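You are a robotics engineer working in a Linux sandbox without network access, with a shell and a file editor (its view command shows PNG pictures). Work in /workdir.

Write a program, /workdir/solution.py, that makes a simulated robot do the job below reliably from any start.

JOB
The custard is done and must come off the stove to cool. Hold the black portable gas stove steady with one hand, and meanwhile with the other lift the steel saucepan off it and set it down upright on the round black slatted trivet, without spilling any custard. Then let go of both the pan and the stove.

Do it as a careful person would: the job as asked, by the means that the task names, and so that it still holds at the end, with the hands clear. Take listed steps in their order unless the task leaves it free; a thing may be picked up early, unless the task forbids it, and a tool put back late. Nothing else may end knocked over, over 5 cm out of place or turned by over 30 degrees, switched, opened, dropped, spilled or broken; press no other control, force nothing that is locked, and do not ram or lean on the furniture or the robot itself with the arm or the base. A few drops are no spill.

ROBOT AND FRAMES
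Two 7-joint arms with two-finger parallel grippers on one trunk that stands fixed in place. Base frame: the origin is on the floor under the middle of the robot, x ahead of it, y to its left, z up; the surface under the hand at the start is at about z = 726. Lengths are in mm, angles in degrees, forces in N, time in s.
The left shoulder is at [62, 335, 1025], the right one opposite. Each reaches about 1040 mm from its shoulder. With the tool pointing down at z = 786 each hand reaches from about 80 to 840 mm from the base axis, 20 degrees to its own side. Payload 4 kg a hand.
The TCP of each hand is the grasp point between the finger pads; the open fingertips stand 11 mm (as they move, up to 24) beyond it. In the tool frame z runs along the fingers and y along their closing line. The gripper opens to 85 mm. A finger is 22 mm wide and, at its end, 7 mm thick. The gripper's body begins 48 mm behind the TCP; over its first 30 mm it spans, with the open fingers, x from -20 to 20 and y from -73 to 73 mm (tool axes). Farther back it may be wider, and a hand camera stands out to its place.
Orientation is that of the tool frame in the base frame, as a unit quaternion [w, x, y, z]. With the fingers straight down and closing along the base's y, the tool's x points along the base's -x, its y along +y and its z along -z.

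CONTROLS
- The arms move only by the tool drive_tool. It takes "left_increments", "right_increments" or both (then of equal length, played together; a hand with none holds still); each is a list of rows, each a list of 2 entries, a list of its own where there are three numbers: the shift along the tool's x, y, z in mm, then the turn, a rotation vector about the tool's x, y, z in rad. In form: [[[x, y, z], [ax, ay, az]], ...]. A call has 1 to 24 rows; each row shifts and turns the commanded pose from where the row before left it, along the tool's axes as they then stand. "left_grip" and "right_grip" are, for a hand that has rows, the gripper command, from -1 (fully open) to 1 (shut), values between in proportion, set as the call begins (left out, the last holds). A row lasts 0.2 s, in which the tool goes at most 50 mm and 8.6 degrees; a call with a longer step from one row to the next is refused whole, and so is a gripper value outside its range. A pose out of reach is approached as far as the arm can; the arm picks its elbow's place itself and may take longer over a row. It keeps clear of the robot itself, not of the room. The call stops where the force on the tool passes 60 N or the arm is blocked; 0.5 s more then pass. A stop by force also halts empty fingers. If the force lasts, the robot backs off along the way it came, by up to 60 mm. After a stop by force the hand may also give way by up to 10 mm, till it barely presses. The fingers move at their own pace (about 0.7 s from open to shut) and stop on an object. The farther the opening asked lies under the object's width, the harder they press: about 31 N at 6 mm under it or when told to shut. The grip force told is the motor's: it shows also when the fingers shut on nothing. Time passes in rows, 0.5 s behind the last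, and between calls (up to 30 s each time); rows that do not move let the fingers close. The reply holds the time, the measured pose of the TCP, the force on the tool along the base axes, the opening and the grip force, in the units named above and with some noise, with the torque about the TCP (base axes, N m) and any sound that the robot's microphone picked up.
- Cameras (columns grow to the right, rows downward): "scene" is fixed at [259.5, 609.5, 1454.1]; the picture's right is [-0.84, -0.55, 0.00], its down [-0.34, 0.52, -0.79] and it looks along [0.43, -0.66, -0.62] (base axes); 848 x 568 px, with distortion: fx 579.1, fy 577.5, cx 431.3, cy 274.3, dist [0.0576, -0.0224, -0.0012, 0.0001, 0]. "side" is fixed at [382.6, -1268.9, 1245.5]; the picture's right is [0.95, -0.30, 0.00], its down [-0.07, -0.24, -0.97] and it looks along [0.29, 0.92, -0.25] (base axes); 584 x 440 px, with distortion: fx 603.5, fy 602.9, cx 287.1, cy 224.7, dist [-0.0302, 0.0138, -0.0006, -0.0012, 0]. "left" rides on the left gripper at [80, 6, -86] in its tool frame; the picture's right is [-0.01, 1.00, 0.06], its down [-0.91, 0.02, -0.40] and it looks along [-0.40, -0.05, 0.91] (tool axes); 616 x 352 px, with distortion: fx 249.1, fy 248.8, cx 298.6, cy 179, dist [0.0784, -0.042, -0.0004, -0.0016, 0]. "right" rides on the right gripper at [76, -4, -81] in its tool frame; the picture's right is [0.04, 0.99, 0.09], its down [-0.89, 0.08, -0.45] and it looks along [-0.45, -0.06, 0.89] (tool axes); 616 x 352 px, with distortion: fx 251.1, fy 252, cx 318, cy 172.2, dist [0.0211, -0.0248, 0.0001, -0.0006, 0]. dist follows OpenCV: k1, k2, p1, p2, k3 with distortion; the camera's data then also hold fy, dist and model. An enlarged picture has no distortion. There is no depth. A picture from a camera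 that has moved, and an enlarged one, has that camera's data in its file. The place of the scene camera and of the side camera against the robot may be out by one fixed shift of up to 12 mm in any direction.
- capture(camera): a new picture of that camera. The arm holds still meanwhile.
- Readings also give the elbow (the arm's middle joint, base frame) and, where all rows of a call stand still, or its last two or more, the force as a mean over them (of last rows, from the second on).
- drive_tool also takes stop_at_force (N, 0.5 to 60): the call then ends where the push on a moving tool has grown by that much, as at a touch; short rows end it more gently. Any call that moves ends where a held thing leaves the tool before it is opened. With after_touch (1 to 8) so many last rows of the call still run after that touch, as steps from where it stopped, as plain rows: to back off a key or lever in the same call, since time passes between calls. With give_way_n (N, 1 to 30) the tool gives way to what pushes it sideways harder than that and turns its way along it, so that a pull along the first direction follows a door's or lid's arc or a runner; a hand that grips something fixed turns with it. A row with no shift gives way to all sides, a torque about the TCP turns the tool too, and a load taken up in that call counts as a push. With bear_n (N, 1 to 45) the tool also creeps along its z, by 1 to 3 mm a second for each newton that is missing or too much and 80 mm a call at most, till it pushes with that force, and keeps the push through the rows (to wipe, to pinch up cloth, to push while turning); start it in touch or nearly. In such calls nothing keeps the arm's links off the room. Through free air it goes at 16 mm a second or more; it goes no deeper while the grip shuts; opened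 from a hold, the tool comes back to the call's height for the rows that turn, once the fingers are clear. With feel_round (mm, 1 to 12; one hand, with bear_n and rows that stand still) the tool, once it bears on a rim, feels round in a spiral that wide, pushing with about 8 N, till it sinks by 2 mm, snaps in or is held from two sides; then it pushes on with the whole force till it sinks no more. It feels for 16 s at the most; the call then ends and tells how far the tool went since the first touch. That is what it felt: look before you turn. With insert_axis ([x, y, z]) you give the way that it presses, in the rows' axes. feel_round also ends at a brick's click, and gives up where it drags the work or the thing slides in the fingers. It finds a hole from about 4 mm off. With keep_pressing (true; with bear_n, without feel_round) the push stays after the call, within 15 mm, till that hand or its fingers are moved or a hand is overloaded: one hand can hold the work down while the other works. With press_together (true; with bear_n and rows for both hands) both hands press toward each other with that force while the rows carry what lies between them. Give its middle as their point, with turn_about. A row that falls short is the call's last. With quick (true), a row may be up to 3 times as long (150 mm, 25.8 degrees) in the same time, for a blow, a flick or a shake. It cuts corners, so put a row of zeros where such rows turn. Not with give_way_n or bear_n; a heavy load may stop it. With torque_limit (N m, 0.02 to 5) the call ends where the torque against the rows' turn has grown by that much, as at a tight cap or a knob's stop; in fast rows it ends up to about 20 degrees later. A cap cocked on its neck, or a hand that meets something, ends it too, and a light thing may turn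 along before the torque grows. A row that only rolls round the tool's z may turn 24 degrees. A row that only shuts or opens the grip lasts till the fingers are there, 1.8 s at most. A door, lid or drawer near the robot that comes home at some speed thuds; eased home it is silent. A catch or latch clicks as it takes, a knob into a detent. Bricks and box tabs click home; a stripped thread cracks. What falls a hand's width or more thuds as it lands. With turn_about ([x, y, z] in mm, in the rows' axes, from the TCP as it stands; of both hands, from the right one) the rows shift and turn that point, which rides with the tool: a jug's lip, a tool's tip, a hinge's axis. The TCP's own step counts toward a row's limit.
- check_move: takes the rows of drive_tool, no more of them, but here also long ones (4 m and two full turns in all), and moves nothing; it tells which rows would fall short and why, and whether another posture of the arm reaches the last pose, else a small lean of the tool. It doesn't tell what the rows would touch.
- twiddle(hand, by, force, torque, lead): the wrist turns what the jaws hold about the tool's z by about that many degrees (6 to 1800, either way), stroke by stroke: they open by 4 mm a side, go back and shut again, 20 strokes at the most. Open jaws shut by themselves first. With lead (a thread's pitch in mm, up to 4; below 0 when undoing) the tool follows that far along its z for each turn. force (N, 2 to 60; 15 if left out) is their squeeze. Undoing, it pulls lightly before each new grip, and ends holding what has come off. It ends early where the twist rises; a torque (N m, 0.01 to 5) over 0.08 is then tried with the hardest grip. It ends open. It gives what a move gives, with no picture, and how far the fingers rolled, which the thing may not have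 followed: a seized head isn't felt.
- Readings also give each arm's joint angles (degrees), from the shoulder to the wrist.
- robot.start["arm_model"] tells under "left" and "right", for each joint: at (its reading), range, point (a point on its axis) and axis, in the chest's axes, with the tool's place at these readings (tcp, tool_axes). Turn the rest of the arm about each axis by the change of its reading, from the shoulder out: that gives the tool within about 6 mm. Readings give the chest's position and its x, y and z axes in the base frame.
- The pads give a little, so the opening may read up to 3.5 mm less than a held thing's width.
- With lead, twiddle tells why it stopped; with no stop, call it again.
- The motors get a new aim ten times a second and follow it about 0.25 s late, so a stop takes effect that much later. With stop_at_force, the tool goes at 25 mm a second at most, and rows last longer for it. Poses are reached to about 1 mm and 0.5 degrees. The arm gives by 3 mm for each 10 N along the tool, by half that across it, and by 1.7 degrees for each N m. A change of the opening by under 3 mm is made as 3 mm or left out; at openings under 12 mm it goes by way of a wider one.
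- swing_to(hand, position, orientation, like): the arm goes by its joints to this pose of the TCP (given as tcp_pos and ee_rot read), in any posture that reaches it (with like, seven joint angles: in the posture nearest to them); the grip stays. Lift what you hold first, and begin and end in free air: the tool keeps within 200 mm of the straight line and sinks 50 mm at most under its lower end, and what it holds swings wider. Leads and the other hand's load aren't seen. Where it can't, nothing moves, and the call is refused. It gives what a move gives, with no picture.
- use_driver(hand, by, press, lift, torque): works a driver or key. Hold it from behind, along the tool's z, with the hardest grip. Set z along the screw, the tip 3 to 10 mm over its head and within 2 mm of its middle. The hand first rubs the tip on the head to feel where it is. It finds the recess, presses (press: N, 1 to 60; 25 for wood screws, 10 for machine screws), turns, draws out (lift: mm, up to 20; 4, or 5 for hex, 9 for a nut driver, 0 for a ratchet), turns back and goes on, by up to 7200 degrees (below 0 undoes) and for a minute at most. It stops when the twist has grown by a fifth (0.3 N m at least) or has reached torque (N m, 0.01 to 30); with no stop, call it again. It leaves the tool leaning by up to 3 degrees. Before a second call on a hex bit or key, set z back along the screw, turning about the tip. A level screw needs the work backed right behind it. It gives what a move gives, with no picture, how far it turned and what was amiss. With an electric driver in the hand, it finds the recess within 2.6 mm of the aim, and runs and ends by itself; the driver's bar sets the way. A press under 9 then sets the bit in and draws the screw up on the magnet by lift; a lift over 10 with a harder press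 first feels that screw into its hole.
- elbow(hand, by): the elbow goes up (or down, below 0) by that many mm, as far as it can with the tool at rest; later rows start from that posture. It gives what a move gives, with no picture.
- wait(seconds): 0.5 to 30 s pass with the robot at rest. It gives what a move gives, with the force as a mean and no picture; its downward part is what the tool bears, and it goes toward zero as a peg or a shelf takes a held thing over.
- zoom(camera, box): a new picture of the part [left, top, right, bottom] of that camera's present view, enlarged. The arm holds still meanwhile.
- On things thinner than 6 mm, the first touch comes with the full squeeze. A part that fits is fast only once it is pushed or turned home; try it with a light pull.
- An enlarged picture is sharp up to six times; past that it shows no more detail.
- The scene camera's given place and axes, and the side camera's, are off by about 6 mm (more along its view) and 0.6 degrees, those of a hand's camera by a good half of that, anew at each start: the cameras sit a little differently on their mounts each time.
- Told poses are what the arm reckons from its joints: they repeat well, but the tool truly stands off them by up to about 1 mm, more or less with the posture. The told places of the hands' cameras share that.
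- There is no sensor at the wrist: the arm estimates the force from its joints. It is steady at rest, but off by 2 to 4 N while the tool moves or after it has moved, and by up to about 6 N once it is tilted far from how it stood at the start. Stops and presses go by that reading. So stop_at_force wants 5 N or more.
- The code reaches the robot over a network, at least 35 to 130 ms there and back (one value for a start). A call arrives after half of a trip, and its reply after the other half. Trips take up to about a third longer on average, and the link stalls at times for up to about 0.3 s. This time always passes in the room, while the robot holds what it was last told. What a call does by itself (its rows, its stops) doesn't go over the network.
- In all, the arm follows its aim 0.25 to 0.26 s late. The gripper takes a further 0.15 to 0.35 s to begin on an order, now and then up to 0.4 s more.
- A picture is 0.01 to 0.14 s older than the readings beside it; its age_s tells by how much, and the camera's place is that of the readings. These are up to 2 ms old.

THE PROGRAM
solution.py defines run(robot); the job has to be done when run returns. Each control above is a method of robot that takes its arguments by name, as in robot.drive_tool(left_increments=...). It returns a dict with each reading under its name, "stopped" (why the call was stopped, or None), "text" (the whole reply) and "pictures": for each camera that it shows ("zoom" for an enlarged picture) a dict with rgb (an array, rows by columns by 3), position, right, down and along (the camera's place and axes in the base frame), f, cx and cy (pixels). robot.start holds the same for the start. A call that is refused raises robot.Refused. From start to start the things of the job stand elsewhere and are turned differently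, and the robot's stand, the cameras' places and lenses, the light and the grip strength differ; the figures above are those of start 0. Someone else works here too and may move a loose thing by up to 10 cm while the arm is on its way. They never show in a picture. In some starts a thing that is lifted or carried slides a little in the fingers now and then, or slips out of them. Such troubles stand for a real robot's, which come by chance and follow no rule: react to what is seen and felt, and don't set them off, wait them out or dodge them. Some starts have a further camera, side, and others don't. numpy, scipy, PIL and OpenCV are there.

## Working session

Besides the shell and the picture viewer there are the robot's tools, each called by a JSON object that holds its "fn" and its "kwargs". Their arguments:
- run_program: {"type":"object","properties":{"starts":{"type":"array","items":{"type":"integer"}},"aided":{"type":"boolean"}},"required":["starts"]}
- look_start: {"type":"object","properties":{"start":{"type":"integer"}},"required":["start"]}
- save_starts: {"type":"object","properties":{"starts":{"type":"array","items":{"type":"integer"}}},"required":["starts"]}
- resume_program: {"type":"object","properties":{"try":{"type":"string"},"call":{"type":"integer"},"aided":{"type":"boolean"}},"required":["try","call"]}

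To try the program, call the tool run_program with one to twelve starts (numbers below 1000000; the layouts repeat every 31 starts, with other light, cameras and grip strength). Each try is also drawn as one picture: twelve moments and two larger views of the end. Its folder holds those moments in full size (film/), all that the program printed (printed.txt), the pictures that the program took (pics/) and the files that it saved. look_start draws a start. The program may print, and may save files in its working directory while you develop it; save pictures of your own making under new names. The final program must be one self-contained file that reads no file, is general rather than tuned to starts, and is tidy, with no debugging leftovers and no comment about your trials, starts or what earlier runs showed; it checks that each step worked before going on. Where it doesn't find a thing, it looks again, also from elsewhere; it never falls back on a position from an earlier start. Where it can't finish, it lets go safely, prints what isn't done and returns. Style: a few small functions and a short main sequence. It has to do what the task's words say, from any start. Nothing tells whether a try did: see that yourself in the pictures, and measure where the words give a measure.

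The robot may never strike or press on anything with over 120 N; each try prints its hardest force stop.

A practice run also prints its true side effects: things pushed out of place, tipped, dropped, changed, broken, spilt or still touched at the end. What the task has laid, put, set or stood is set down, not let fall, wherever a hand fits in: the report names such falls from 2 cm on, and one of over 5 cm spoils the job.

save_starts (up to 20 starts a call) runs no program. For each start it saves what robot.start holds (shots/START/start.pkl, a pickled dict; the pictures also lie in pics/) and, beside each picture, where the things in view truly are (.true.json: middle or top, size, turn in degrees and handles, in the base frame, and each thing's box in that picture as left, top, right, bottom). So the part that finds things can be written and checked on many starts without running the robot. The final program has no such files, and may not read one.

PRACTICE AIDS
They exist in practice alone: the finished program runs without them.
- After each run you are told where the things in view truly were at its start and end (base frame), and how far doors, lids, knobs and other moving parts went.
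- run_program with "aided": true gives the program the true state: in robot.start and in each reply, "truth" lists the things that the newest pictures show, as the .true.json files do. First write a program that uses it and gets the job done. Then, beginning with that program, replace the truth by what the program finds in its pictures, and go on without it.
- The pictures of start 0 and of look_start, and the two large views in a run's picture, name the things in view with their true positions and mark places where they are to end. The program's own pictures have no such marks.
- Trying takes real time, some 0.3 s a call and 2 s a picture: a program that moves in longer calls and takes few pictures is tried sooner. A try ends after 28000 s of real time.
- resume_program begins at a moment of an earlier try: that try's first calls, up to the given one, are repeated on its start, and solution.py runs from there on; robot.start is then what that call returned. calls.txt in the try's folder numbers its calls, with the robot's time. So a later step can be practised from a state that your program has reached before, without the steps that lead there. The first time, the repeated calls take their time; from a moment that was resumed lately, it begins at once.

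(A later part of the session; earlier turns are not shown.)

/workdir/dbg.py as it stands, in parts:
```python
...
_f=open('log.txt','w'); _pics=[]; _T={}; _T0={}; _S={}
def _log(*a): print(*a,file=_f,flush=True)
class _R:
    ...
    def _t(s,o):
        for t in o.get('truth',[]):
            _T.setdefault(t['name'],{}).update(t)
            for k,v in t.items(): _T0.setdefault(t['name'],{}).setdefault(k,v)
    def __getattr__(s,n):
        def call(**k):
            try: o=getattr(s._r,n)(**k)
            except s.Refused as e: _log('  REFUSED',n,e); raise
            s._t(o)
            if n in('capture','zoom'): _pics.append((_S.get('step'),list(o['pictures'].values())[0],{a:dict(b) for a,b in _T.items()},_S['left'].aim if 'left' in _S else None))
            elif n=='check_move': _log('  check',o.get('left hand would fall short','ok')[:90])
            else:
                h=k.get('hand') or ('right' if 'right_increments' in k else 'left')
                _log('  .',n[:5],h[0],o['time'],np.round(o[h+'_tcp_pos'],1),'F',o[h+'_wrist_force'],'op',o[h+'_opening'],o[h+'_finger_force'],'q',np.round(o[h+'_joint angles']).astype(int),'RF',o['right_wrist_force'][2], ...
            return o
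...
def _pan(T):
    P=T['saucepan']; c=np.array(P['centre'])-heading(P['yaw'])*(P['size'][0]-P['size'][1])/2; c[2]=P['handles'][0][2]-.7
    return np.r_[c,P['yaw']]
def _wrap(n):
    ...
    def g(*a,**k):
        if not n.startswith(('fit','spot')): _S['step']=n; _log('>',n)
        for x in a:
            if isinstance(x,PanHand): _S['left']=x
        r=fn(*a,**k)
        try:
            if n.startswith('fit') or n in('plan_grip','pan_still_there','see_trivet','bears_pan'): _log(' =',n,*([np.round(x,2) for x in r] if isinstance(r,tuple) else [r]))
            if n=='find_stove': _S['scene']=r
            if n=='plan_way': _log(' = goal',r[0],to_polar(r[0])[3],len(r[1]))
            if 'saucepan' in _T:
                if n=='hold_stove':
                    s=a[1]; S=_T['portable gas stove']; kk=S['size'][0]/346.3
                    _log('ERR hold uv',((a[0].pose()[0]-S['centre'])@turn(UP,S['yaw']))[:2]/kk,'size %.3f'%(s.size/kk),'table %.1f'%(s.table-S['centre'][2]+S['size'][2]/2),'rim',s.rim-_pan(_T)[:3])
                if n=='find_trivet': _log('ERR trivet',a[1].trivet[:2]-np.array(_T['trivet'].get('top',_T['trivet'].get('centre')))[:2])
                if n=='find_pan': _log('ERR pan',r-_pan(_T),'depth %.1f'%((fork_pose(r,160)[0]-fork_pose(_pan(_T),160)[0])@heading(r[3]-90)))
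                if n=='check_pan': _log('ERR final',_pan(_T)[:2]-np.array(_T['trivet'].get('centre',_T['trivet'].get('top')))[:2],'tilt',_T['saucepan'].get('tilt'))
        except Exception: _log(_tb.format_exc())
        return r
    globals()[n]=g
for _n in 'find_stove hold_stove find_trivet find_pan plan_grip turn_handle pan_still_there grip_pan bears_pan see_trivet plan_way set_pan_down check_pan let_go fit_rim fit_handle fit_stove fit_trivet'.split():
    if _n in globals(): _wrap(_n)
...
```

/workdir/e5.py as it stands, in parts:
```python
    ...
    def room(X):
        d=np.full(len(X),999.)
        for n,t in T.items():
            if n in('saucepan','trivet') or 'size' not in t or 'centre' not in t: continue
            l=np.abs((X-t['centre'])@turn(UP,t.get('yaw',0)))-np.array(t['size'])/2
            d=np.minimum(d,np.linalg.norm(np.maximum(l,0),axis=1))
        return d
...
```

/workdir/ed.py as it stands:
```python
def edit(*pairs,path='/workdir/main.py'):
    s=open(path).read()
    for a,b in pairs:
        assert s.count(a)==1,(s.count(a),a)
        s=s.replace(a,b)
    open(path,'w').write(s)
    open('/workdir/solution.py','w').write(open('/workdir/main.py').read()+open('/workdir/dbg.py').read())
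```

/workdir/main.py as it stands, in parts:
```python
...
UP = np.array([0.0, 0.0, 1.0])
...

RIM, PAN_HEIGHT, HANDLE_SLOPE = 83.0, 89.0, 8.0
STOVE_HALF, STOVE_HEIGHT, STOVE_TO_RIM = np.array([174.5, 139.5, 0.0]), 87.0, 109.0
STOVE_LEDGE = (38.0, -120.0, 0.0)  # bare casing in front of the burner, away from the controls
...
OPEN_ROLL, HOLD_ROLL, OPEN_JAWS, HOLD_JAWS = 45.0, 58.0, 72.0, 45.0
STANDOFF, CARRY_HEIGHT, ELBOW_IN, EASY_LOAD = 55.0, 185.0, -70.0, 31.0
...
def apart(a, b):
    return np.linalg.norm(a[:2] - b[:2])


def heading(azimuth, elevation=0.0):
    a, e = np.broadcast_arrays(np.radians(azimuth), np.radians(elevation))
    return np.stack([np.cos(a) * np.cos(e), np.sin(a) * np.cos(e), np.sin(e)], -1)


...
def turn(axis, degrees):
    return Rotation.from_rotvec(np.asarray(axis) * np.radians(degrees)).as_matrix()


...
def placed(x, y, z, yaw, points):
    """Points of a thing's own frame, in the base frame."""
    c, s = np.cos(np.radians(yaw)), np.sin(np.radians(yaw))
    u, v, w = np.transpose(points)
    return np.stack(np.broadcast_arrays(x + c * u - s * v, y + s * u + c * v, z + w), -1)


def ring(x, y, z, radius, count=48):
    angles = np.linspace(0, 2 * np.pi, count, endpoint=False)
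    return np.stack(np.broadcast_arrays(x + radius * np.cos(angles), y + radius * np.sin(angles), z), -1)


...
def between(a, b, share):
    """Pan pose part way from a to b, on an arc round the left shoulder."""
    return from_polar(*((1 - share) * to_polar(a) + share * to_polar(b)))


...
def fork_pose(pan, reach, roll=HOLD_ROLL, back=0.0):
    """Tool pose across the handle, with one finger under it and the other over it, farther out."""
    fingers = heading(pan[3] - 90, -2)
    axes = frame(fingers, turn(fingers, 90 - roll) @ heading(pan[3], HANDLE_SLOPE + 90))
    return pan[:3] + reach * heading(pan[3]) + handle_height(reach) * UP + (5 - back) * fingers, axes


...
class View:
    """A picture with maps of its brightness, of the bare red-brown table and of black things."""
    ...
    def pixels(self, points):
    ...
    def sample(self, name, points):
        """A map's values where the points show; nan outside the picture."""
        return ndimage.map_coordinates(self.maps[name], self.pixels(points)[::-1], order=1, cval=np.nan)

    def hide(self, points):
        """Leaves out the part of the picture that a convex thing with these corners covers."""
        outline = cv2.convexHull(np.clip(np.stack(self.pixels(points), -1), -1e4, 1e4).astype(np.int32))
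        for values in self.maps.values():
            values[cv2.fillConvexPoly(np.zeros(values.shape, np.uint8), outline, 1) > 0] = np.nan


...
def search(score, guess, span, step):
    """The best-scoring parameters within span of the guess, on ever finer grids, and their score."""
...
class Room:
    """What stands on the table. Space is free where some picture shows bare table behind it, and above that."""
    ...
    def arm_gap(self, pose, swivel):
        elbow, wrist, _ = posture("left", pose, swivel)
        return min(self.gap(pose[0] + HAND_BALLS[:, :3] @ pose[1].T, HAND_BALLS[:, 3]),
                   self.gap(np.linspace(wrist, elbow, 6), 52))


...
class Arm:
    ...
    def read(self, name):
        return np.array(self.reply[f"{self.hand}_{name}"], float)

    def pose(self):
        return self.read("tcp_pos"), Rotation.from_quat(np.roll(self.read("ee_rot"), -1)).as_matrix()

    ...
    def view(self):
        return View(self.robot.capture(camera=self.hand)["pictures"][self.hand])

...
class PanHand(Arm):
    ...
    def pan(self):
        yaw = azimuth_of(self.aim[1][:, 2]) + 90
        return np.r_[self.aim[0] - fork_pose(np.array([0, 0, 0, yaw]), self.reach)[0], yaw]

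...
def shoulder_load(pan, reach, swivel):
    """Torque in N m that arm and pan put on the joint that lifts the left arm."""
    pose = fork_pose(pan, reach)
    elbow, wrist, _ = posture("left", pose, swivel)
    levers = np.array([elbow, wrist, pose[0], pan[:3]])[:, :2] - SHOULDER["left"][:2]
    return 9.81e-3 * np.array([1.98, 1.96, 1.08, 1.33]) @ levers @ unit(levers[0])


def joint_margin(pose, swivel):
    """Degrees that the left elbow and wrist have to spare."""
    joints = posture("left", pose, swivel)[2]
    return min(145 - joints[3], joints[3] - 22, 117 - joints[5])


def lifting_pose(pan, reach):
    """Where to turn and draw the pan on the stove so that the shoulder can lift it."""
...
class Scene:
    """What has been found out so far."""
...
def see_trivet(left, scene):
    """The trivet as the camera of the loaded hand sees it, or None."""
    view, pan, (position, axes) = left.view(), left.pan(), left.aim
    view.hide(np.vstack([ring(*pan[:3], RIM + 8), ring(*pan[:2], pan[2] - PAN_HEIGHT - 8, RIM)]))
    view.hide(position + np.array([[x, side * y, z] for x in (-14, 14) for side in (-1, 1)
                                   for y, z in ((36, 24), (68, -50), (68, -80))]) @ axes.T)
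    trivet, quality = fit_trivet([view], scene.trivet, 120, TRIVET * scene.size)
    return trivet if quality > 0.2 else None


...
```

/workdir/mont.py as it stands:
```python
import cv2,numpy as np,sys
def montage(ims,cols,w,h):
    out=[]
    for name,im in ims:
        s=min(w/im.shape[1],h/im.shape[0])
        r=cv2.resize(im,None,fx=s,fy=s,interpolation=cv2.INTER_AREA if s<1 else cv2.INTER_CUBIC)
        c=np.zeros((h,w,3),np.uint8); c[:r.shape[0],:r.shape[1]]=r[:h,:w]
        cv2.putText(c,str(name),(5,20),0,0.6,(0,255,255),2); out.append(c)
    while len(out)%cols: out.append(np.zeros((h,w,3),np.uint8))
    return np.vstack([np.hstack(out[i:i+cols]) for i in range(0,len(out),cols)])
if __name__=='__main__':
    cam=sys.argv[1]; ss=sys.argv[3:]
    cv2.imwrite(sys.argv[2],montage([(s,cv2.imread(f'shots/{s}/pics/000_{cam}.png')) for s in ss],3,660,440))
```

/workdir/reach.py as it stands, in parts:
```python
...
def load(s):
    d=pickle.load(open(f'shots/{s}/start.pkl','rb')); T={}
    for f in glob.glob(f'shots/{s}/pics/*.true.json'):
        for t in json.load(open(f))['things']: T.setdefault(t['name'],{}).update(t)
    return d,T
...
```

```bash
cd /workdir && python - <<'E'
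from ed import edit
edit(('''def fit_stove(view, rim):''','''def fit_slip(view, pose, reach, radius):
    """How far the middle of the held pan lies from where it was taken, along the pan's own axes."""
    grip, grip_axes = fork_pose(np.zeros(4), reach)

    def rim(x, y, droop, margin):
        points = ring(x, y, 0, radius + margin, 120)
        points[..., 2] = droop * (1 - points[..., 0] / reach)
        return pose[0] + (points - grip) @ grip_axes @ pose[1].T

    def score(*slip):
        edges = np.diff([view.sample("light", rim(*slip, margin)) for margin in (-8, -3, 2)], axis=0)
        return np.nan_to_num(np.minimum(abs(edges), 0.3)).mean((0, -1))
    return search(score, [0, 0, 0], [28, 40, 16], [4, 4, 2])


def fit_stove(view, rim):'''))
E
cat > t8.py <<'E'
import pickle,sys
from main import *
from mont import montage
np.set_printoptions(precision=2,suppress=True,linewidth=200)
for r in ('011_start19','012_start1'):
    d=pickle.load(open('runs/'+r+'/views.pkl','rb'))
    print(type(d), len(d), [ (type(x), list(x)[:30] if isinstance(x,dict) else [type(y) for y in x]) for x in (d if isinstance(d,list) else d.values())][:2])
d=pickle.load(open('runs/014_start0/views.pkl','rb'))
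print({k:v for k,v in d['pics'][-3][1].items() if k!='rgb'})
E
python t8.py
```

```text
<class 'dict'> 25 [(<class 'dict'>, ['position', 'right', 'down', 'along', 'f', 'cx', 'cy', 'fy', 'dist', 'model', 'age_s', 'rgb']), (<class 'dict'>, ['portable gas stove', 'saucepan', 'trivet', 'cartridge lever', 'gas knob', 'pan support tray', 'cartridge lid', 'gas cartridge', 'saucepan lid', 'ramekin', 'whisk', 'spoon rest', 'stoneware mixing bowl'])]
<class 'dict'> 25 [(<class 'dict'>, ['position', 'right', 'down', 'along', 'f', 'cx', 'cy', 'fy', 'dist', 'model', 'age_s', 'rgb']), (<class 'dict'>, ['portable gas stove', 'saucepan', 'trivet', 'cartridge lever', 'gas knob', 'pan support tray', 'cartridge lid', 'bag of plain flour', 'saucepan lid', 'ramekin', 'whisk', 'spoon rest', 'lid', 'wooden spoon'])]
{'position': array([ 536.9,  407.8, 1025.2]), 'right': array([-0.21, -0.74, -0.64]), 'down': array([-0.24,  0.67, -0.7 ]), 'along': array([ 0.95,  0.  , -0.32]), 'f': 249.1, 'cx': 298.6, 'cy': 179.0, 'fy': 248.8, 'dist': array([ 0.08, -0.04, -0.  , -0.  ,  0.  ]), 'model': 'radial', 'age_s': 0.021}
```

```bash
cd /workdir && python - <<'E'
from ed import edit
edit(('''    view, pan, (position, axes) = left.view(), left.pan(), left.aim
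    view.hide(np.vstack([ring(*pan[:3], RIM + 8), ring(*pan[:2], pan[2] - PAN_HEIGHT - 8, RIM)]))
    view.hide(position + np.array([[x, side * y, z] for x in (-14, 14) for side in (-1, 1)
                                   for y, z in ((36, 24), (68, -50), (68, -80))]) @ axes.T)
''','''    view, (position, axes) = left.view(), left.pose()
    fit_slip(view, left.pose(), left.reach, RIM * scene.size)
    for side in (-1, 1):
        view.hide(position + np.array([[x, side * y, z] for x in (-13, 13) for y, z in FINGER_OUTLINE]) @ axes.T)
'''),
('''
RIM, PAN_HEIGHT,''','''FINGER_OUTLINE = ((20, 23), (31, 23), (52, -55), (8, -55))

RIM, PAN_HEIGHT,'''))
s=open('dbg.py').read()
s=s.replace("_S['left'].aim if 'left' in _S else None))","(_S['left'].aim,_S['left'].pose(),_S['left'].reach) if 'left' in _S else None))")
s=s.replace("fit_stove fit_trivet'","fit_stove fit_trivet fit_slip'")
s=s.replace("""        r=fn(*a,**k)
""","""        r=fn(*a,**k)
        if n in EXTRA:
            _S['step']=n+'+'
            for c in ('scene','side','right'):
                if c in a[0].robot.start['pictures']: a[0].robot.capture(camera=c)
""")
s=s.replace("def _log(","EXTRA=('see_trivet','find_pan')\ndef _log(")
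s=s.replace("""                if n=='check_pan':""","""                if n=='fit_slip':
                    L=_S['left']; p=_pan(_T); q=L.pan(); _log('ERR slip true',(p-q)[:3]@turn(UP,q[3]),'yaw %.1f'%(p-q)[3],'tilt',_T['saucepan'].get('tilt'))
                if n=='check_pan':""")
s=s.replace("""            _T.setdefault(t['name'],{}).update(t)
""","""            old=_T.setdefault(t['name'],{})
            for key in ('centre','top'):
                if key in old and key in t and t['name'] in ('trivet','portable gas stove','saucepan') and not (t['name']=='saucepan' and _S.get('step') not in('find_stove','find_trivet','find_pan','pan_still_there')) and apart(np.array(old[key]),np.array(t[key]))>4: _log('MOVED',t['name'],old[key],t[key],o['time'])
            old.update(t)
""")
open('dbg.py','w').write(s)
edit()
E
cat > sl.sh <<'E'
#!/bin/bash
# short log
for d in "$@"; do echo "## $d"; grep -v '^  \. \|^>' $d/log.txt | grep -v "check ok" | tr '\n' ';' | sed 's/  */ /g; s/= //g; s/\[ /[/g'; echo; grep 'STOP\|OOR' $d/log.txt | grep -v "changed by as much" | cut -c1-190; done
E
chmod +x sl.sh
```

```text
(no output)
```

{"fn": "run_program", "kwargs": {"starts": [1,2,3,8,9,18], "aided": true}}

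```text
start 1: the program ran to its end; ended at 155 s after 65 calls; force stops 0; side effects: none; picture: runs/015_start1/film.png
truly, at the start (base frame, mm): portable gas stove middle [825.0, -137.0, 765.0], turned -83.0 degrees; saucepan middle [841.0, -33.0, 877.0], turned 80.0 degrees; trivet top [480.0, 514.0, 735.0], turned 112.0 degrees; whisk middle [474.0, -520.0, 737.0], turned -90.0 degrees; spoon rest middle [613.0, -566.0, 732.0], turned -121.0 degrees; lid middle [717.0, 442.0, 938.0], turned -47.0 degrees; bag of plain flour middle [658.0, 251.0, 812.0], turned -117.0 degrees
truly, at the end (base frame, mm): portable gas stove middle [825.0, -137.0, 765.0], turned -83.0 degrees; saucepan middle [479.0, 590.0, 788.0], turned 97.0 degrees; trivet top [480.0, 514.0, 735.0], turned 112.0 degrees; cartridge lever middle [684.0, -236.0, 781.0], slid to 0.1 (shut 0.0, open 23.0); gas knob middle [696.0, -288.0, 759.0], turned to 0.0 degrees (shut 0.0, open 160.0); pan support tray middle [827.0, -104.0, 806.0], turned -83.0 degrees; cartridge lid middle [850.0, -281.0, 795.0], turned to -0.0 degrees (shut 0.0, open 100.0); gas cartridge middle [843.0, -269.0, 765.0], turned 97.0 degrees; lid middle [717.0, 442.0, 938.0], turned -47.0 degrees; whisk middle [474.0, -520.0, 737.0], turned -90.0 degrees; trivet middle [480.0, 514.0, 727.0], turned 112.0 degrees; milk carton middle [717.0, 443.0, 829.0], turned -47.0 degrees
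truly, parts that move: cartridge lever slides from 0 (shut) to 23 (open) mm: 0 at the start, 0 to 0.1 on the way, 0.1 at the end; gas knob turns from 0 (shut) to 160 (open) degrees: 0 at the start, 0 to 0 on the way, 0 at the end; cartridge lid turns from 0 (shut) to 100 (open) degrees: -0 at the start, -0 to -0 on the way, -0 at the end
The pan stands on the trivet.

start 2: the program ran to its end; ended at 57 s after 29 calls; force stops 0; side effects: none; picture: runs/015_start2/film.png
truly, at the start (base frame, mm): portable gas stove middle [821.0, -140.0, 742.0], turned -98.0 degrees; saucepan middle [847.0, -54.0, 851.0], turned 27.0 degrees; trivet top [506.0, 309.0, 712.0], turned -26.0 degrees; trivet middle [506.0, 309.0, 704.0], turned -26.0 degrees; cartridge lever middle [663.0, -198.0, 757.0], slid to 0.0 (shut 0.0, open 22.0); gas knob middle [661.0, -250.0, 735.0], turned to 0.0 degrees (shut 0.0, open 160.0)
truly, at the end (base frame, mm): portable gas stove middle [821.0, -140.0, 742.0], turned -98.0 degrees; saucepan middle [847.0, -54.0, 851.0], turned 27.0 degrees; trivet top [506.0, 309.0, 712.0], turned -26.0 degrees; cartridge lever middle [663.0, -198.0, 757.0], slid to 0.1 (shut 0.0, open 22.0); gas knob middle [661.0, -250.0, 735.0], turned to 0.0 degrees (shut 0.0, open 160.0); pan support tray middle [831.0, -110.0, 781.0], turned -98.0 degrees; cartridge lid middle [807.0, -282.0, 771.0], turned to -0.0 degrees (shut 0.0, open 100.0); gas cartridge middle [804.0, -269.0, 742.0], turned 82.0 degrees; whisk middle [483.0, -572.0, 714.0], turned -89.0 degrees
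truly, parts that move: cartridge lever slides from 0 (shut) to 22 (open) mm: 0 at the start, 0 to 0.1 on the way, 0.1 at the end; gas knob turns from 0 (shut) to 160 (open) degrees: 0 at the start, 0 to 0 on the way, 0 at the end; cartridge lid turns from 0 (shut) to 100 (open) degrees: -0 at the start, -0 to -0 on the way, -0 at the end
Not done: the pan is not known to stand on the trivet, as the pan's handle is out of reach.

start 3: the program ran to its end; ended at 148 s after 65 calls; force stops 0; side effects: none; picture: runs/015_start3/film.png
truly, at the start (base frame, mm): portable gas stove middle [796.0, -63.0, 769.0], turned -88.0 degrees; saucepan middle [821.0, 37.0, 880.0], turned 75.0 degrees; trivet top [453.0, 507.0, 740.0], turned 145.0 degrees; lid middle [655.0, 452.0, 811.0], turned 52.0 degrees; whisk middle [472.0, -549.0, 742.0], turned -86.0 degrees; bag of plain flour middle [546.0, -847.0, 815.0], turned 137.0 degrees; vanilla jar middle [655.0, 452.0, 770.0], turned 52.0 degrees; spoon rest middle [636.0, -512.0, 737.0], turned -114.0 degrees; trivet middle [453.0, 507.0, 731.0], turned 145.0 degrees
truly, at the end (base frame, mm): portable gas stove middle [796.0, -63.0, 769.0], turned -88.0 degrees; saucepan middle [455.0, 571.0, 791.0], turned 89.0 degrees; trivet top [453.0, 507.0, 740.0], turned 145.0 degrees; cartridge lever middle [649.0, -147.0, 785.0], slid to 0.1 (shut 0.0, open 23.0); gas knob middle [656.0, -199.0, 763.0], turned to 0.0 degrees (shut 0.0, open 160.0); pan support tray middle [801.0, -31.0, 809.0], turned -88.0 degrees; cartridge lid middle [807.0, -207.0, 798.0], turned to -0.0 degrees (shut 0.0, open 100.0); gas cartridge middle [801.0, -194.0, 769.0], turned 92.0 degrees; trivet middle [453.0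, 507.0, 731.0], turned 145.0 degrees; lid middle [655.0, 452.0, 811.0], turned 52.0 degrees
truly, parts that move: cartridge lever slides from 0 (shut) to 23 (open) mm: 0 at the start, 0 to 0.1 on the way, 0.1 at the end; gas knob turns from 0 (shut) to 160 (open) degrees: 0 at the start, 0 to 0 on the way, 0 at the end; cartridge lid turns from 0 (shut) to 100 (open) degrees: -0 at the start, -0 to -0 on the way, -0 at the end; dial turns from 0 (shut) to 355 (open) degrees: 0 at the start, 0 to 0 on the way, 0 at the end
The pan stands on the trivet.

start 8: the program ran to its end; ended at 163 s after 67 calls; force stops 0; side effects: none; picture: runs/015_start8/film.png
truly, at the start (base frame, mm): portable gas stove middle [705.0, -254.0, 768.0], turned -115.0 degrees; saucepan middle [774.0, -175.0, 878.0], turned 48.0 degrees; trivet top [635.0, 270.0, 738.0], turned -69.0 degrees; cartridge lever middle [535.0, -262.0, 784.0], slid to 0.0 (shut 0.0, open 23.0); gas knob middle [518.0, -311.0, 761.0], turned to 0.0 degrees (shut 0.0, open 160.0); cartridge lid middle [649.0, -387.0, 797.0], turned to -0.0 degrees (shut 0.0, open 100.0); pan support tray middle [724.0, -227.0, 807.0], turned -115.0 degrees; gas cartridge middle [650.0, -373.0, 768.0], turned 65.0 degrees
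truly, at the end (base frame, mm): portable gas stove middle [706.0, -254.0, 768.0], turned -115.0 degrees; saucepan middle [563.0, 281.0, 790.0], turned 169.0 degrees; trivet top [635.0, 270.0, 738.0], turned -69.0 degrees; cartridge lever middle [536.0, -262.0, 784.0], slid to 0.1 (shut 0.0, open 23.0); gas knob middle [518.0, -311.0, 761.0], turned to 0.0 degrees (shut 0.0, open 160.0); cartridge lid middle [650.0, -387.0, 797.0], turned to -0.0 degrees (shut 0.0, open 100.0); pan support tray middle [724.0, -226.0, 808.0], turned -115.0 degrees; gas cartridge middle [651.0, -373.0, 768.0], turned 65.0 degrees; whisk middle [366.0, -559.0, 740.0], turned -98.0 degrees; trivet middle [635.0, 270.0, 730.0], turned -69.0 degrees; caster sugar bag middle [617.0, 511.0, 790.0], turned -36.0 degrees; spoon rest middle [515.0, -590.0, 734.0], turned -144.0 degrees; lid middle [793.0, 77.0, 810.0], turned -77.0 degrees
truly, parts that move: cartridge lever slides from 0 (shut) to 23 (open) mm: 0 at the start, 0 to 0.1 on the way, 0.1 at the end; gas knob turns from 0 (shut) to 160 (open) degrees: 0 at the start, 0 to 0 on the way, 0 at the end; cartridge lid turns from 0 (shut) to 100 (open) degrees: -0 at the start, -0 to -0 on the way, -0 at the end
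The pan stands on the trivet.

start 9: the program ran to its end; ended at 171 s after 80 calls; force stops 0; side effects: none; picture: runs/015_start9/film.png
truly, at the start (base frame, mm): portable gas stove middle [787.0, -60.0, 751.0], turned -90.0 degrees; saucepan middle [801.0, 15.0, 860.0], turned 45.0 degrees; trivet top [422.0, 444.0, 721.0], turned 40.0 degrees; lid middle [638.0, 230.0, 920.0], turned 79.0 degrees; milk carton middle [638.0, 230.0, 813.0], turned 79.0 degrees; whisk middle [437.0, -502.0, 723.0], turned -91.0 degrees; spoon rest middle [594.0, -506.0, 718.0], turned -110.0 degrees; trivet middle [422.0, 444.0, 713.0], turned 40.0 degrees; dip dish middle [640.0, -688.0, 719.0], turned -128.0 degrees; lid middle [725.0, 503.0, 827.0], turned -124.0 degrees; washing-up liquid middle [783.0, 251.0, 809.0], turned -150.0 degrees
truly, at the end (base frame, mm): portable gas stove middle [788.0, -60.0, 751.0], turned -90.0 degrees; saucepan middle [441.0, 514.0, 773.0], turned 81.0 degrees; trivet top [422.0, 444.0, 721.0], turned 40.0 degrees; cartridge lever middle [639.0, -140.0, 766.0], slid to 0.1 (shut 0.0, open 22.0); gas knob middle [645.0, -192.0, 744.0], turned to 0.0 degrees (shut 0.0, open 160.0); pan support tray middle [793.0, -28.0, 790.0], turned -90.0 degrees; cartridge lid middle [795.0, -203.0, 780.0], turned to -0.0 degrees (shut 0.0, open 100.0); gas cartridge middle [790.0, -190.0, 751.0], turned 90.0 degrees; lid middle [638.0, 230.0, 920.0], turned 79.0 degrees; milk carton middle [638.0, 230.0, 813.0], turned 79.0 degrees; trivet middle [422.0, 444.0, 713.0], turned 40.0 degrees; washing-up liquid middle [783.0, 251.0, 809.0], turned -150.0 degrees
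truly, parts that move: cartridge lever slides from 0 (shut) to 22 (open) mm: 0 at the start, 0 to 0.1 on the way, 0.1 at the end; gas knob turns from 0 (shut) to 160 (open) degrees: 0 at the start, 0 to 0 on the way, 0 at the end; cartridge lid turns from 0 (shut) to 100 (open) degrees: -0 at the start, -0 to -0 on the way, -0 at the end; dial turns from 0 (shut) to 355 (open) degrees: 0 at the start, 0 to 0 on the way, 0 at the end
The pan stands on the trivet.

start 18: the program ran to its end; ended at 62 s after 29 calls; force stops 0; side effects: none; picture: runs/015_start18/film.png
truly, at the start (base frame, mm): portable gas stove middle [757.0, -310.0, 779.0], turned -114.0 degrees; saucepan middle [825.0, -229.0, 892.0], turned 48.0 degrees; trivet top [470.0, 203.0, 749.0], turned 87.0 degrees; cartridge lever middle [583.0, -321.0, 795.0], slid to 0.0 (shut 0.0, open 23.0); gas knob middle [567.0, -371.0, 772.0], turned to 0.0 degrees (shut 0.0, open 160.0); caster sugar bag middle [616.0, 14.0, 802.0], turned 116.0 degrees; trivet middle [470.0, 203.0, 740.0], turned 87.0 degrees; cartridge lid middle [702.0, -447.0, 809.0], turned to -0.0 degrees (shut 0.0, open 100.0); gas cartridge middle [702.0, -433.0, 779.0], turned 66.0 degrees; pan support tray middle [776.0, -283.0, 820.0], turned -114.0 degrees; whisk middle [399.0, -655.0, 751.0], turned -98.0 degrees
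truly, at the end (base frame, mm): portable gas stove middle [757.0, -310.0, 779.0], turned -114.0 degrees; saucepan middle [825.0, -229.0, 892.0], turned 48.0 degrees; trivet top [470.0, 203.0, 749.0], turned 87.0 degrees; cartridge lever middle [583.0, -321.0, 795.0], slid to 0.1 (shut 0.0, open 23.0); gas knob middle [567.0, -371.0, 772.0], turned to 0.0 degrees (shut 0.0, open 160.0); cartridge lid middle [702.0, -446.0, 809.0], turned to -0.0 degrees (shut 0.0, open 100.0); pan support tray middle [776.0, -282.0, 820.0], turned -114.0 degrees; gas cartridge middle [703.0, -433.0, 779.0], turned 66.0 degrees; caster sugar bag middle [616.0, 14.0, 802.0], turned 116.0 degrees; whisk middle [399.0, -655.0, 751.0], turned -98.0 degrees
truly, parts that move: cartridge lever slides from 0 (shut) to 23 (open) mm: 0 at the start, 0 to 0.1 on the way, 0.1 at the end; gas knob turns from 0 (shut) to 160 (open) degrees: 0 at the start, 0 to 0 on the way, 0 at the end; cartridge lid turns from 0 (shut) to 100 (open) degrees: -0 at the start, -0 to -0 on the way, -0 at the end
Not done: the pan is not known to stand on the trivet, as the pan's handle is out of reach.
```

```bash
cd /workdir && ./sl.sh runs/015_start{1,2,3,8,9,18}
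```

```text
## runs/015_start1
 fit_rim [826.28 -106.52 917.01 83. ] 0.74; fit_stove [826.86 -134.27 791.95 -82.67] 0.82;ERR hold uv [36.48 -116.87] size 1.001 table -0.1 rim [-1.17 1.2 0.74]; fit_trivet [483.33 517.12 734.99] 0.84; fit_trivet [481.13 516.54 734.99] 0.97;ERR trivet [1.13 2.54]; fit_rim [829.25 -105.89 918.29 83. ] 0.72; fit_handle 79.19 0.4;ERR pan [0.42 0.58 0.9 -0.81] depth 2.6; plan_grip 147.08 0; fit_rim [831.1 -108.68 915.2 83.61] 0.17; pan_still_there True;MOVED saucepan [841.0, -32.0, 877.0] [789.0, -25.0, 878.0] 87.7; bears_pan True; goal [481.13 516.54 824.54 93.89] 70.0 2; bears_pan True; fit_slip [-0.14 -11.67 -9.55] 0.12;ERR slip true [-1.41 -5.74 -0.24] yaw 3.1 tilt 1; fit_trivet [479.81 516.05 734.99] 0.31; see_trivet [479.81 516.05 734.99]; fit_rim [489.19 516.67 824.64 83.61] 0.57;ERR final [8.2 1.06] tilt 0;
  . drive l 82.8 [860.4  36.1 915.3] F [0.4, 1.0, -1.7] op 53.3 1.5 q [ 59  89  72  84 -17 -38 -23] RF 11.6 STOP stopped in row 3 (left hand): the held thing left the tool; the commanded p 
## runs/015_start2
 fit_rim [781. -87.15 877.92 83. ] 0.76; fit_stove [823.02 -140.26 758.43 -97.39] 0.81;ERR hold uv [39.83 -119.02] size 0.993 table 0.4 rim [-1.67 -1.14 -0.47]; fit_trivet [501.63 306.7 712.87] 0.61; fit_trivet [500.4 309.84 712.87] 0.64;ERR trivet [-5.6 0.84]; fit_rim [777.98 -93.54 872.89 83. ] 0.75; fit_handle 26.08 0.38;ERR pan [-3.63 -0.43 -0.95 -0.92] depth 1.4; plan_grip 141.24 20;
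## runs/015_start3
 fit_rim [800.4 -32.6 910.04 83. ] 0.75; fit_stove [796.51 -61.4 782.79 -88.61] 0.79;ERR hold uv [35.41 -120.04] size 0.992 table 0.5 rim [-2.25 1.72 -0.65]; fit_trivet [451.05 507.19 739.69] 0.78; fit_trivet [450.11 508.21 739.69] 0.99;ERR trivet [-2.89 1.21]; fit_rim [801.74 -35.53 910.93 83. ] 0.73; fit_handle 74.22 0.4;ERR pan [-1.54 1.09 -0.52 -0.78] depth 0.4; plan_grip 143.7 0; fit_rim [806.02 -33.46 915.78 81.69] 0.17; pan_still_there True;MOVED saucepan [822.0, 38.0, 880.0] [808.0, 42.0, 880.0] 83.0; bears_pan True; goal [450.11 508.21 827.2 86.55] 62.0 2; bears_pan True; fit_slip [-3.94 -11.35 -9.72] 0.11;ERR slip true [-9.53 -4.96 -0.9 ] yaw 2.4 tilt 2; fit_trivet [453.96 509.08 739.69] 0.24; see_trivet [453.96 509.08 739.69]; fit_rim [452.09 497.22 827.28 81.85] 0.58;ERR final [0.69 -10.99] tilt 0;
## runs/015_start8
 fit_rim [722.61 -232.74 917.05 83. ] 0.78; fit_stove [706.36 -256.28 792.29 -114.86] 0.92;ERR hold uv [40.09 -118.22] size 1.011 table -1.3 rim [-1.43 -2.26 1.18]; fit_trivet [640.08 266.41 737.18] 0.72; fit_trivet [637.01 262.96 737.18] 0.75;ERR trivet [2.01 -7.04]; fit_rim [724.5 -236.72 915.79 83. ] 0.74; fit_handle 46.93 0.4;ERR pan [-0.58 -4.21 1.03 -1.07] depth 5.4; plan_grip 172.04 0; fit_rim [718.44 -232.53 916.33 83.02] 0.22; pan_still_there True;MOVED saucepan [775.0, -177.0, 878.0] [724.0, -155.0, 879.0] 87.0; bears_pan True; goal [637.01 262.96 826.3 167.37] 174.0 3; bears_pan True; fit_slip [-2.74 -1.88 -8.94] 0.12;ERR slip true [2.31 -3.01 -0. ] yaw 2.6 tilt 2; fit_trivet [636.46 268.72 737.18] 0.37; see_trivet [636.46 268.72 737.18]; fit_rim [639.67 263.04 826.21 82.72] 0.6;ERR final [1.13 -3.22] tilt 0;
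  . drive l 81.5 [ 844.5 -113.2  918.6] F [-0.9, 2.6, -0.1] op 47.1 13.3 q [ 48  84  62  69   5 -61 -23] RF 12.7 STOP stopped in row 3 (left hand): the held thing left the tool; the commande
## runs/015_start9
 fit_rim [751.99 -34.88 894.43 83. ] 0.76; fit_stove [794.02 -58.67 774.39 -89.5 ] 0.89;ERR hold uv [38.5 -113.97] size 1.009 table -1.6 rim [0.66 -1.27 1.31]; fit_trivet [429.36 444.66 720.23] 0.62; fit_trivet [428.26 443.52 720.23] 0.99;ERR trivet [6.26 -0.48]; fit_rim [757.17 -38.54 888.91 83. ] 0.74; fit_handle 45.49 0.39;ERR pan [2.79 -0.83 0.63 0.49] depth 1.2; plan_grip 143.76 50; fit_rim [773.26 -30.65 889.27 83. ] 0.73; fit_handle 101.07 0.4;ERR pan [4.06 0.29 0.33 -0.93] depth 6.7; plan_grip 143.36 0; fit_rim [773.5 -27.73 896.63 81.5 ] 0.24; pan_still_there True;MOVED saucepan [752.0, 45.0, 860.0] [756.0, 44.0, 860.0] 106.0; bears_pan True; goal [428.26 443.52 808.26 79.13] 62.0 2; bears_pan True; fit_slip [-4.08 -2.51 3.63] 0.14;ERR slip true [-3.44 0.16 0.04] yaw 1.9 tilt 2; fit_trivet [426.44 441.53 720.23] 0.26; see_trivet [426.44 441.53 720.23]; fit_rim [434.38 442.2 807.62 81.56] 0.61;ERR final [7.42 -3.09] tilt 0;
  . drive l 106.0 [748.9 115.3 894. ] F [-2.2, 0.9, -2.1] op 42.9 25.5 q [ 75  93  73 100 -51 -20  -1] RF 13.0 STOP stopped in row 3 (left hand): the held thing left the tool; the commanded 
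## runs/015_start18
 fit_rim [775.29 -289.98 931.59 83. ] 0.79; fit_stove [759.64 -313.43 807.84 -114.89] 0.89;ERR hold uv [37.87 -115.71] size 0.996 table 0.8 rim [1.64 -4.06 0.18]; fit_trivet [471.73 200.08 749.37] 0.55; fit_trivet [471.44 202.83 749.37] 0.8;ERR trivet [1.44 -0.17]; fit_rim [775.1 -286. 929.81 83. ] 0.74; fit_handle 48.17 0.4;ERR pan [1.38 -2.48 -0.04 0.17] depth 2.2; plan_grip 146.62 30;
```

```bash
cd /workdir && cat > off.py <<'E'
import pickle,sys
from main import *
np.set_printoptions(precision=1,suppress=True,linewidth=200)
def tpan(T):
    P=T['saucepan']; c=np.array(P['centre'])-heading(P['yaw'])*(P['size'][0]-P['size'][1])/2; c[2]=P['handles'][0][2]-.7
    return np.r_[c,P['yaw']]
def rebuild(run):
    d=pickle.load(open(f'runs/{run}/views.pkl','rb'))
    views=[];n=0
    for step,p,T,aim in d['pics']:
        if step in('find_stove','find_trivet','find_pan') and 'dist' in p and n==0:
            views.append(View(p)); n+=step=='find_pan'
    s=Scene(None,None,views); vars(s).update(d['scene'])
    s.room=Room(views,s.table,s.stove,s.trivet)
    return s,tpan(d['T0']),d
def heightmap(s,d):
    h=(s.room.distance==0).sum(2)*10
    im=cv2.applyColorMap(np.clip(h*255/260,0,255).astype(np.uint8),cv2.COLORMAP_JET); im[h==0]=30
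    im=cv2.resize(im[::-1,::-1],None,fx=5,fy=5,interpolation=0)
    px=lambda p:(int(im.shape[1]-1-(p[1]+400+5)/2),int(im.shape[0]-1-(p[0]-100+5)/2))
    for n,t in d['T0'].items():
        if 'size' in t and 'yaw' in t and 'centre' in t:
            c=placed(*t['centre'],t['yaw'],np.array([[1,1,0],[1,-1,0],[-1,-1,0],[-1,1,0]])*t['size']/2)
            cv2.polylines(im,[np.array([px(q) for q in c])],True,(255,255,255),1); cv2.putText(im,str(int(t['size'][2])),px(t['centre']),0,.4,(255,255,255))
    return im,px
E
cat > t9.py <<'E'
from off import *
from mont import montage
ims=[]
for run in ('015_start2','015_start18','015_start9','015_start8'):
    s,pan,d=rebuild(run); print(run,pan)
    ims.append((run,heightmap(s,d)[0]))
    for first_turn in (0,20,30):
        for reach in np.array([146, 172]) * s.size:
            start = pan + [0, 0, 0, first_turn]
            end = lifting_pose(start, reach)
            poses = [fork_pose(start, reach, OPEN_ROLL, STANDOFF)]
            poses += [fork_pose(between(start, end, x), reach) for x in np.linspace(0, 1, 10)]
            print(first_turn,int(reach),'gap',np.array([s.room.arm_gap(pose, ELBOW_IN) for pose in poses]).astype(int),'m',int(min(joint_margin(pose, ELBOW_IN) for pose in poses)),'load %.1f'%shoulder_load(end, reach, ELBOW_IN),end)
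cv2.imwrite('v/m.png',montage(ims,2,675,525))
E
python t9.py
```

```text
015_start2 [781.1 -87.6 887.3  27. ]Traceback (most recent call last):
  File "/workdir/t9.py", line 6, in <module>
    ims.append((run,heightmap(s,d)[0]))
                    ~~~~~~~~~^^^^^
  File "/workdir/off.py", line 23, in heightmap
    c=placed(*t['centre'],t['yaw'],np.array([[1,1,0],[1,-1,0],[-1,-1,0],[-1,1,0]])*t['size']/2)
                                   ~~~~~~~~~~~~~~~~~~~~~~~~~~~~~~~~~~~~~~~~~~~~~~~^~~~~~~~~~
ValueError: operands could not be broadcast together with shapes (4,3) (2,) 
```

View /workdir/v/m.png

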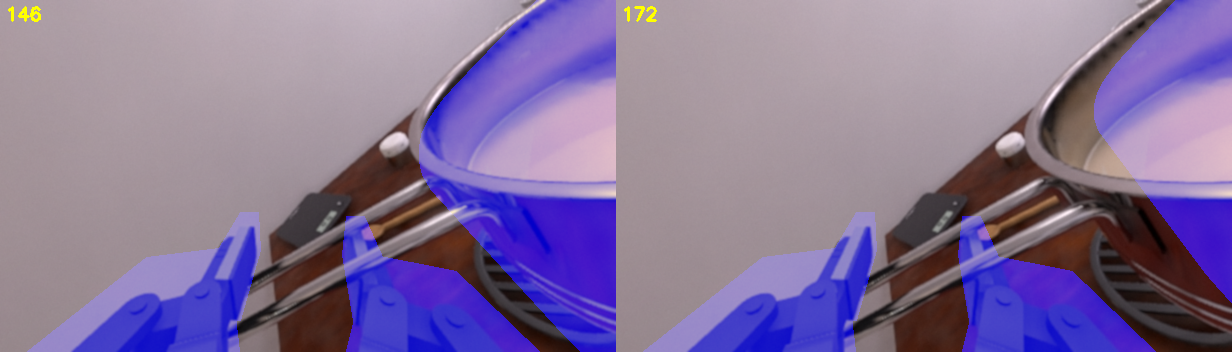

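```bash
cd /workdir && sed -i "s/if 'size' in t and 'yaw' in t/if len(t.get('size',[]))==3 and 'yaw' in t/" off.py && python t9.py
```

```text
015_start2 [781.1 -87.6 887.3  27. ]
0 141 gap [ 79  69  80  96 114 134 142 149 159 171 185] m -2 load 31.0 [781.1 -87.6 889.3  84. ]
0 166 gap [ 64  51  62  78  98 120 129 138 150 165 179] m -20 load 31.0 [781.1 -87.6 889.3  84. ]
20 141 gap [152 117 131 139 143 148 154 162 170 180 190] m 34 load 30.7 [781.1 -87.6 889.3  86. ]
20 166 gap [136 101 117 126 130 136 144 153 164 175 183] m 34 load 30.6 [781.1 -87.6 889.3  86. ]
30 141 gap [169 140 142 146 150 154 160 165 172 178 185] m 39 load 31.0 [781.1 -87.6 889.3  84. ]
30 166 gap [155 127 130 134 139 145 151 158 165 173 179] m 38 load 31.0 [781.1 -87.6 889.3  84. ]
015_start18 [ 774.1 -285.5  929.3   48. ]
0 146 gap [  4  -3 -13   0  15  27  44  48  43  41  44] m 28 load 34.2 [ 751.4 -265.9  931.3   95.2]
0 172 gap [19 11 -1 -3  3 12 29 35 27 24 24] m 26 load 33.1 [ 751.4 -265.9  931.3   95.2]
20 146 gap [28 28 35 44 51 53 49 46 44 42 44] m 45 load 34.2 [ 751.4 -265.9  931.3   95.2]
20 172 gap [14 13 20 28 37 39 34 29 26 24 24] m 47 load 33.1 [ 751.4 -265.9  931.3   95.2]
30 146 gap [34 57 59 57 54 51 49 46 44 43 44] m 45 load 34.2 [ 751.4 -265.9  931.3   95.2]
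30 172 gap [21 42 43 44 39 34 31 29 26 24 24] m 49 load 33.1 [ 751.4 -265.9  931.3   95.2]
015_start9 [748.7 -37.3 896.3  45. ]
0 143 gap [-34 -39 -46 -46 -46 -46 -43 -31 -16  -7  -1] m 23 load 30.9 [748.7 -37.3 898.3  72. ]
0 168 gap [-20 -32 -34 -46 -46 -46 -45 -37 -31 -26 -19] m 24 load 30.6 [748.7 -37.3 898.3  75. ]
20 143 gap [-26 -21 -16 -11  -9  -7  -5  -3  -1   1   3] m 35 load 30.5 [748.7 -37.3 898.3  74. ]
20 168 gap [-47 -37 -35 -34 -32 -30 -29 -27 -25 -23 -21] m 33 load 30.8 [748.7 -37.3 898.3  74. ]
30 143 gap [-13   5   5   5   5   5   5   5   5   5   5] m 32 load 30.3 [748.7 -37.3 898.3  75. ]
30 168 gap [-34 -19 -19 -19 -19 -19 -19 -19 -19 -19 -19] m 32 load 30.6 [748.7 -37.3 898.3  75. ]
015_start8 [ 724.1 -230.4  915.3   48. ]
0 146 gap [11 19 15 19 17 22 31 39 53 72 91] m 46 load 30.5 [ 716.5 -223.9  917.3   95.8]
0 172 gap [21 15 21 15 18 16 15 23 27 34 46] m 45 load 30.8 [ 724.1 -230.4  917.3   87. ]
20 146 gap [ 1 21 26 33 35 41 49 58 69 80 91] m 47 load 30.5 [ 716.5 -223.9  917.3   95.8]
20 172 gap [-1 14 15 18 23 26 26 29 32 37 43] m 46 load 30.9 [ 724.1 -230.4  917.3   86. ]
30 146 gap [24 38 42 46 51 57 63 70 77 84 91] m 48 load 30.5 [ 716.5 -223.9  917.3   95.8]
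30 172 gap [12 26 27 29 30 32 35 37 40 43 46] m 45 load 30.8 [ 724.1 -230.4  917.3   87. ]
```

View /workdir/v/m.png

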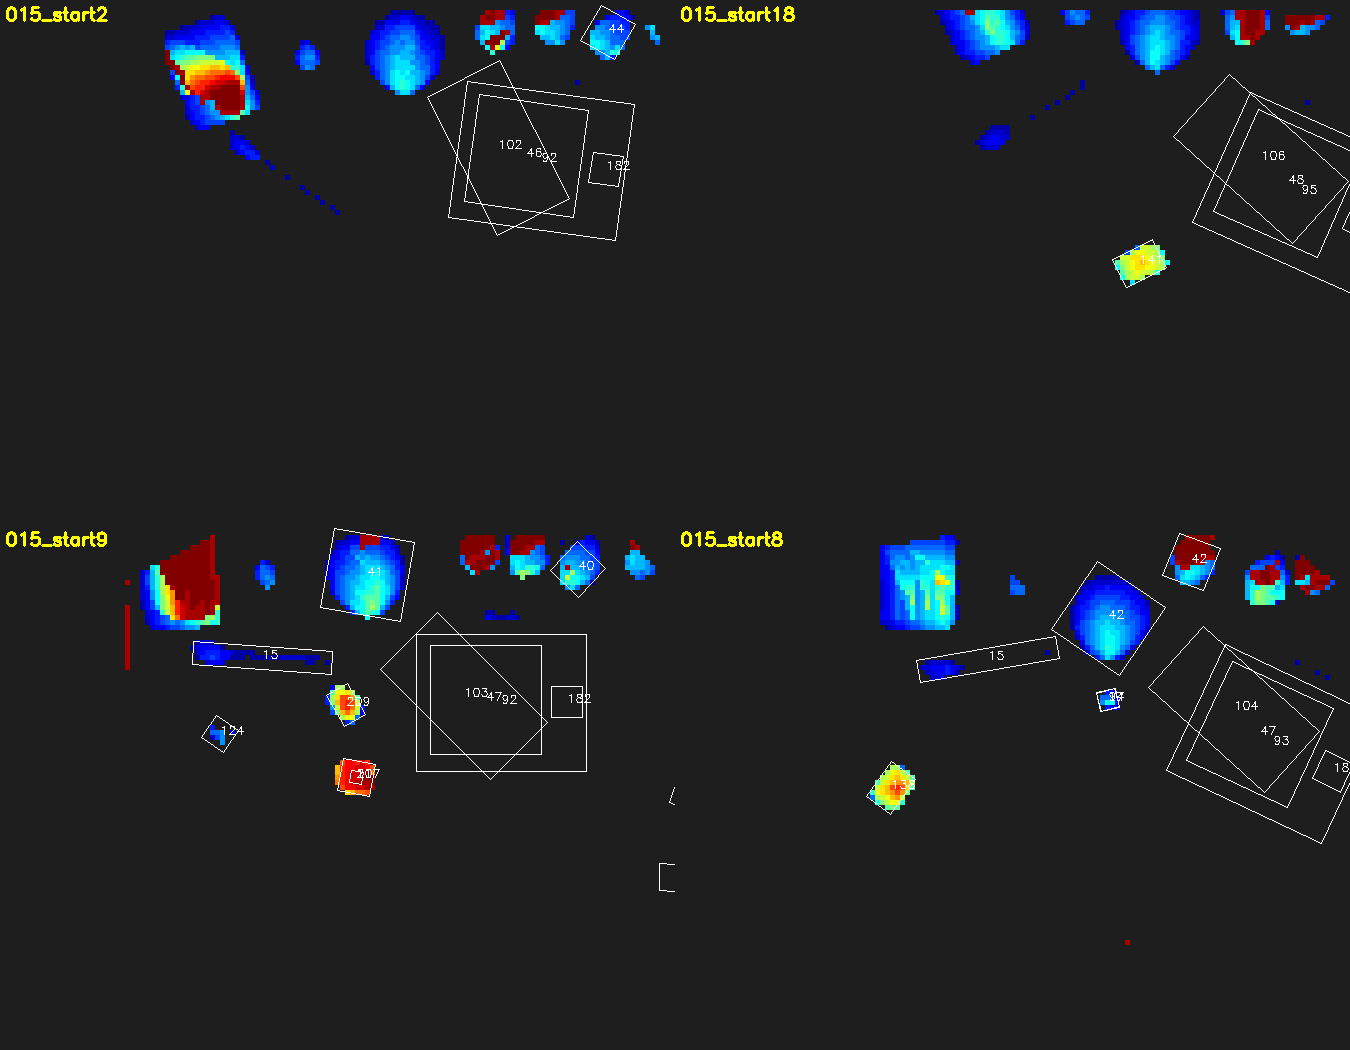

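```bash
cd /workdir && cat > t10.py <<'E'
from off import *
from mont import montage
ims=[]
for run in ('015_start1','015_start3','015_start9','015_start8'):
    d=pickle.load(open(f'runs/{run}/views.pkl','rb'))
    for step,p,T,aim in d['pics']:
        if step.startswith('see_trivet'):
            im=p['rgb'][...,::-1].copy(); v=View(p)
            for u,w in zip(*v.pixels(ring(*d['scene']['trivet'],88,24))): cv2.circle(im,(int(u),int(w)),1,(0,255,0))
            ims.append((run[4:],im))
cv2.imwrite('v/m.png',montage(ims,4,440,270))
E
python t10.py
```

```text
(no output)
```

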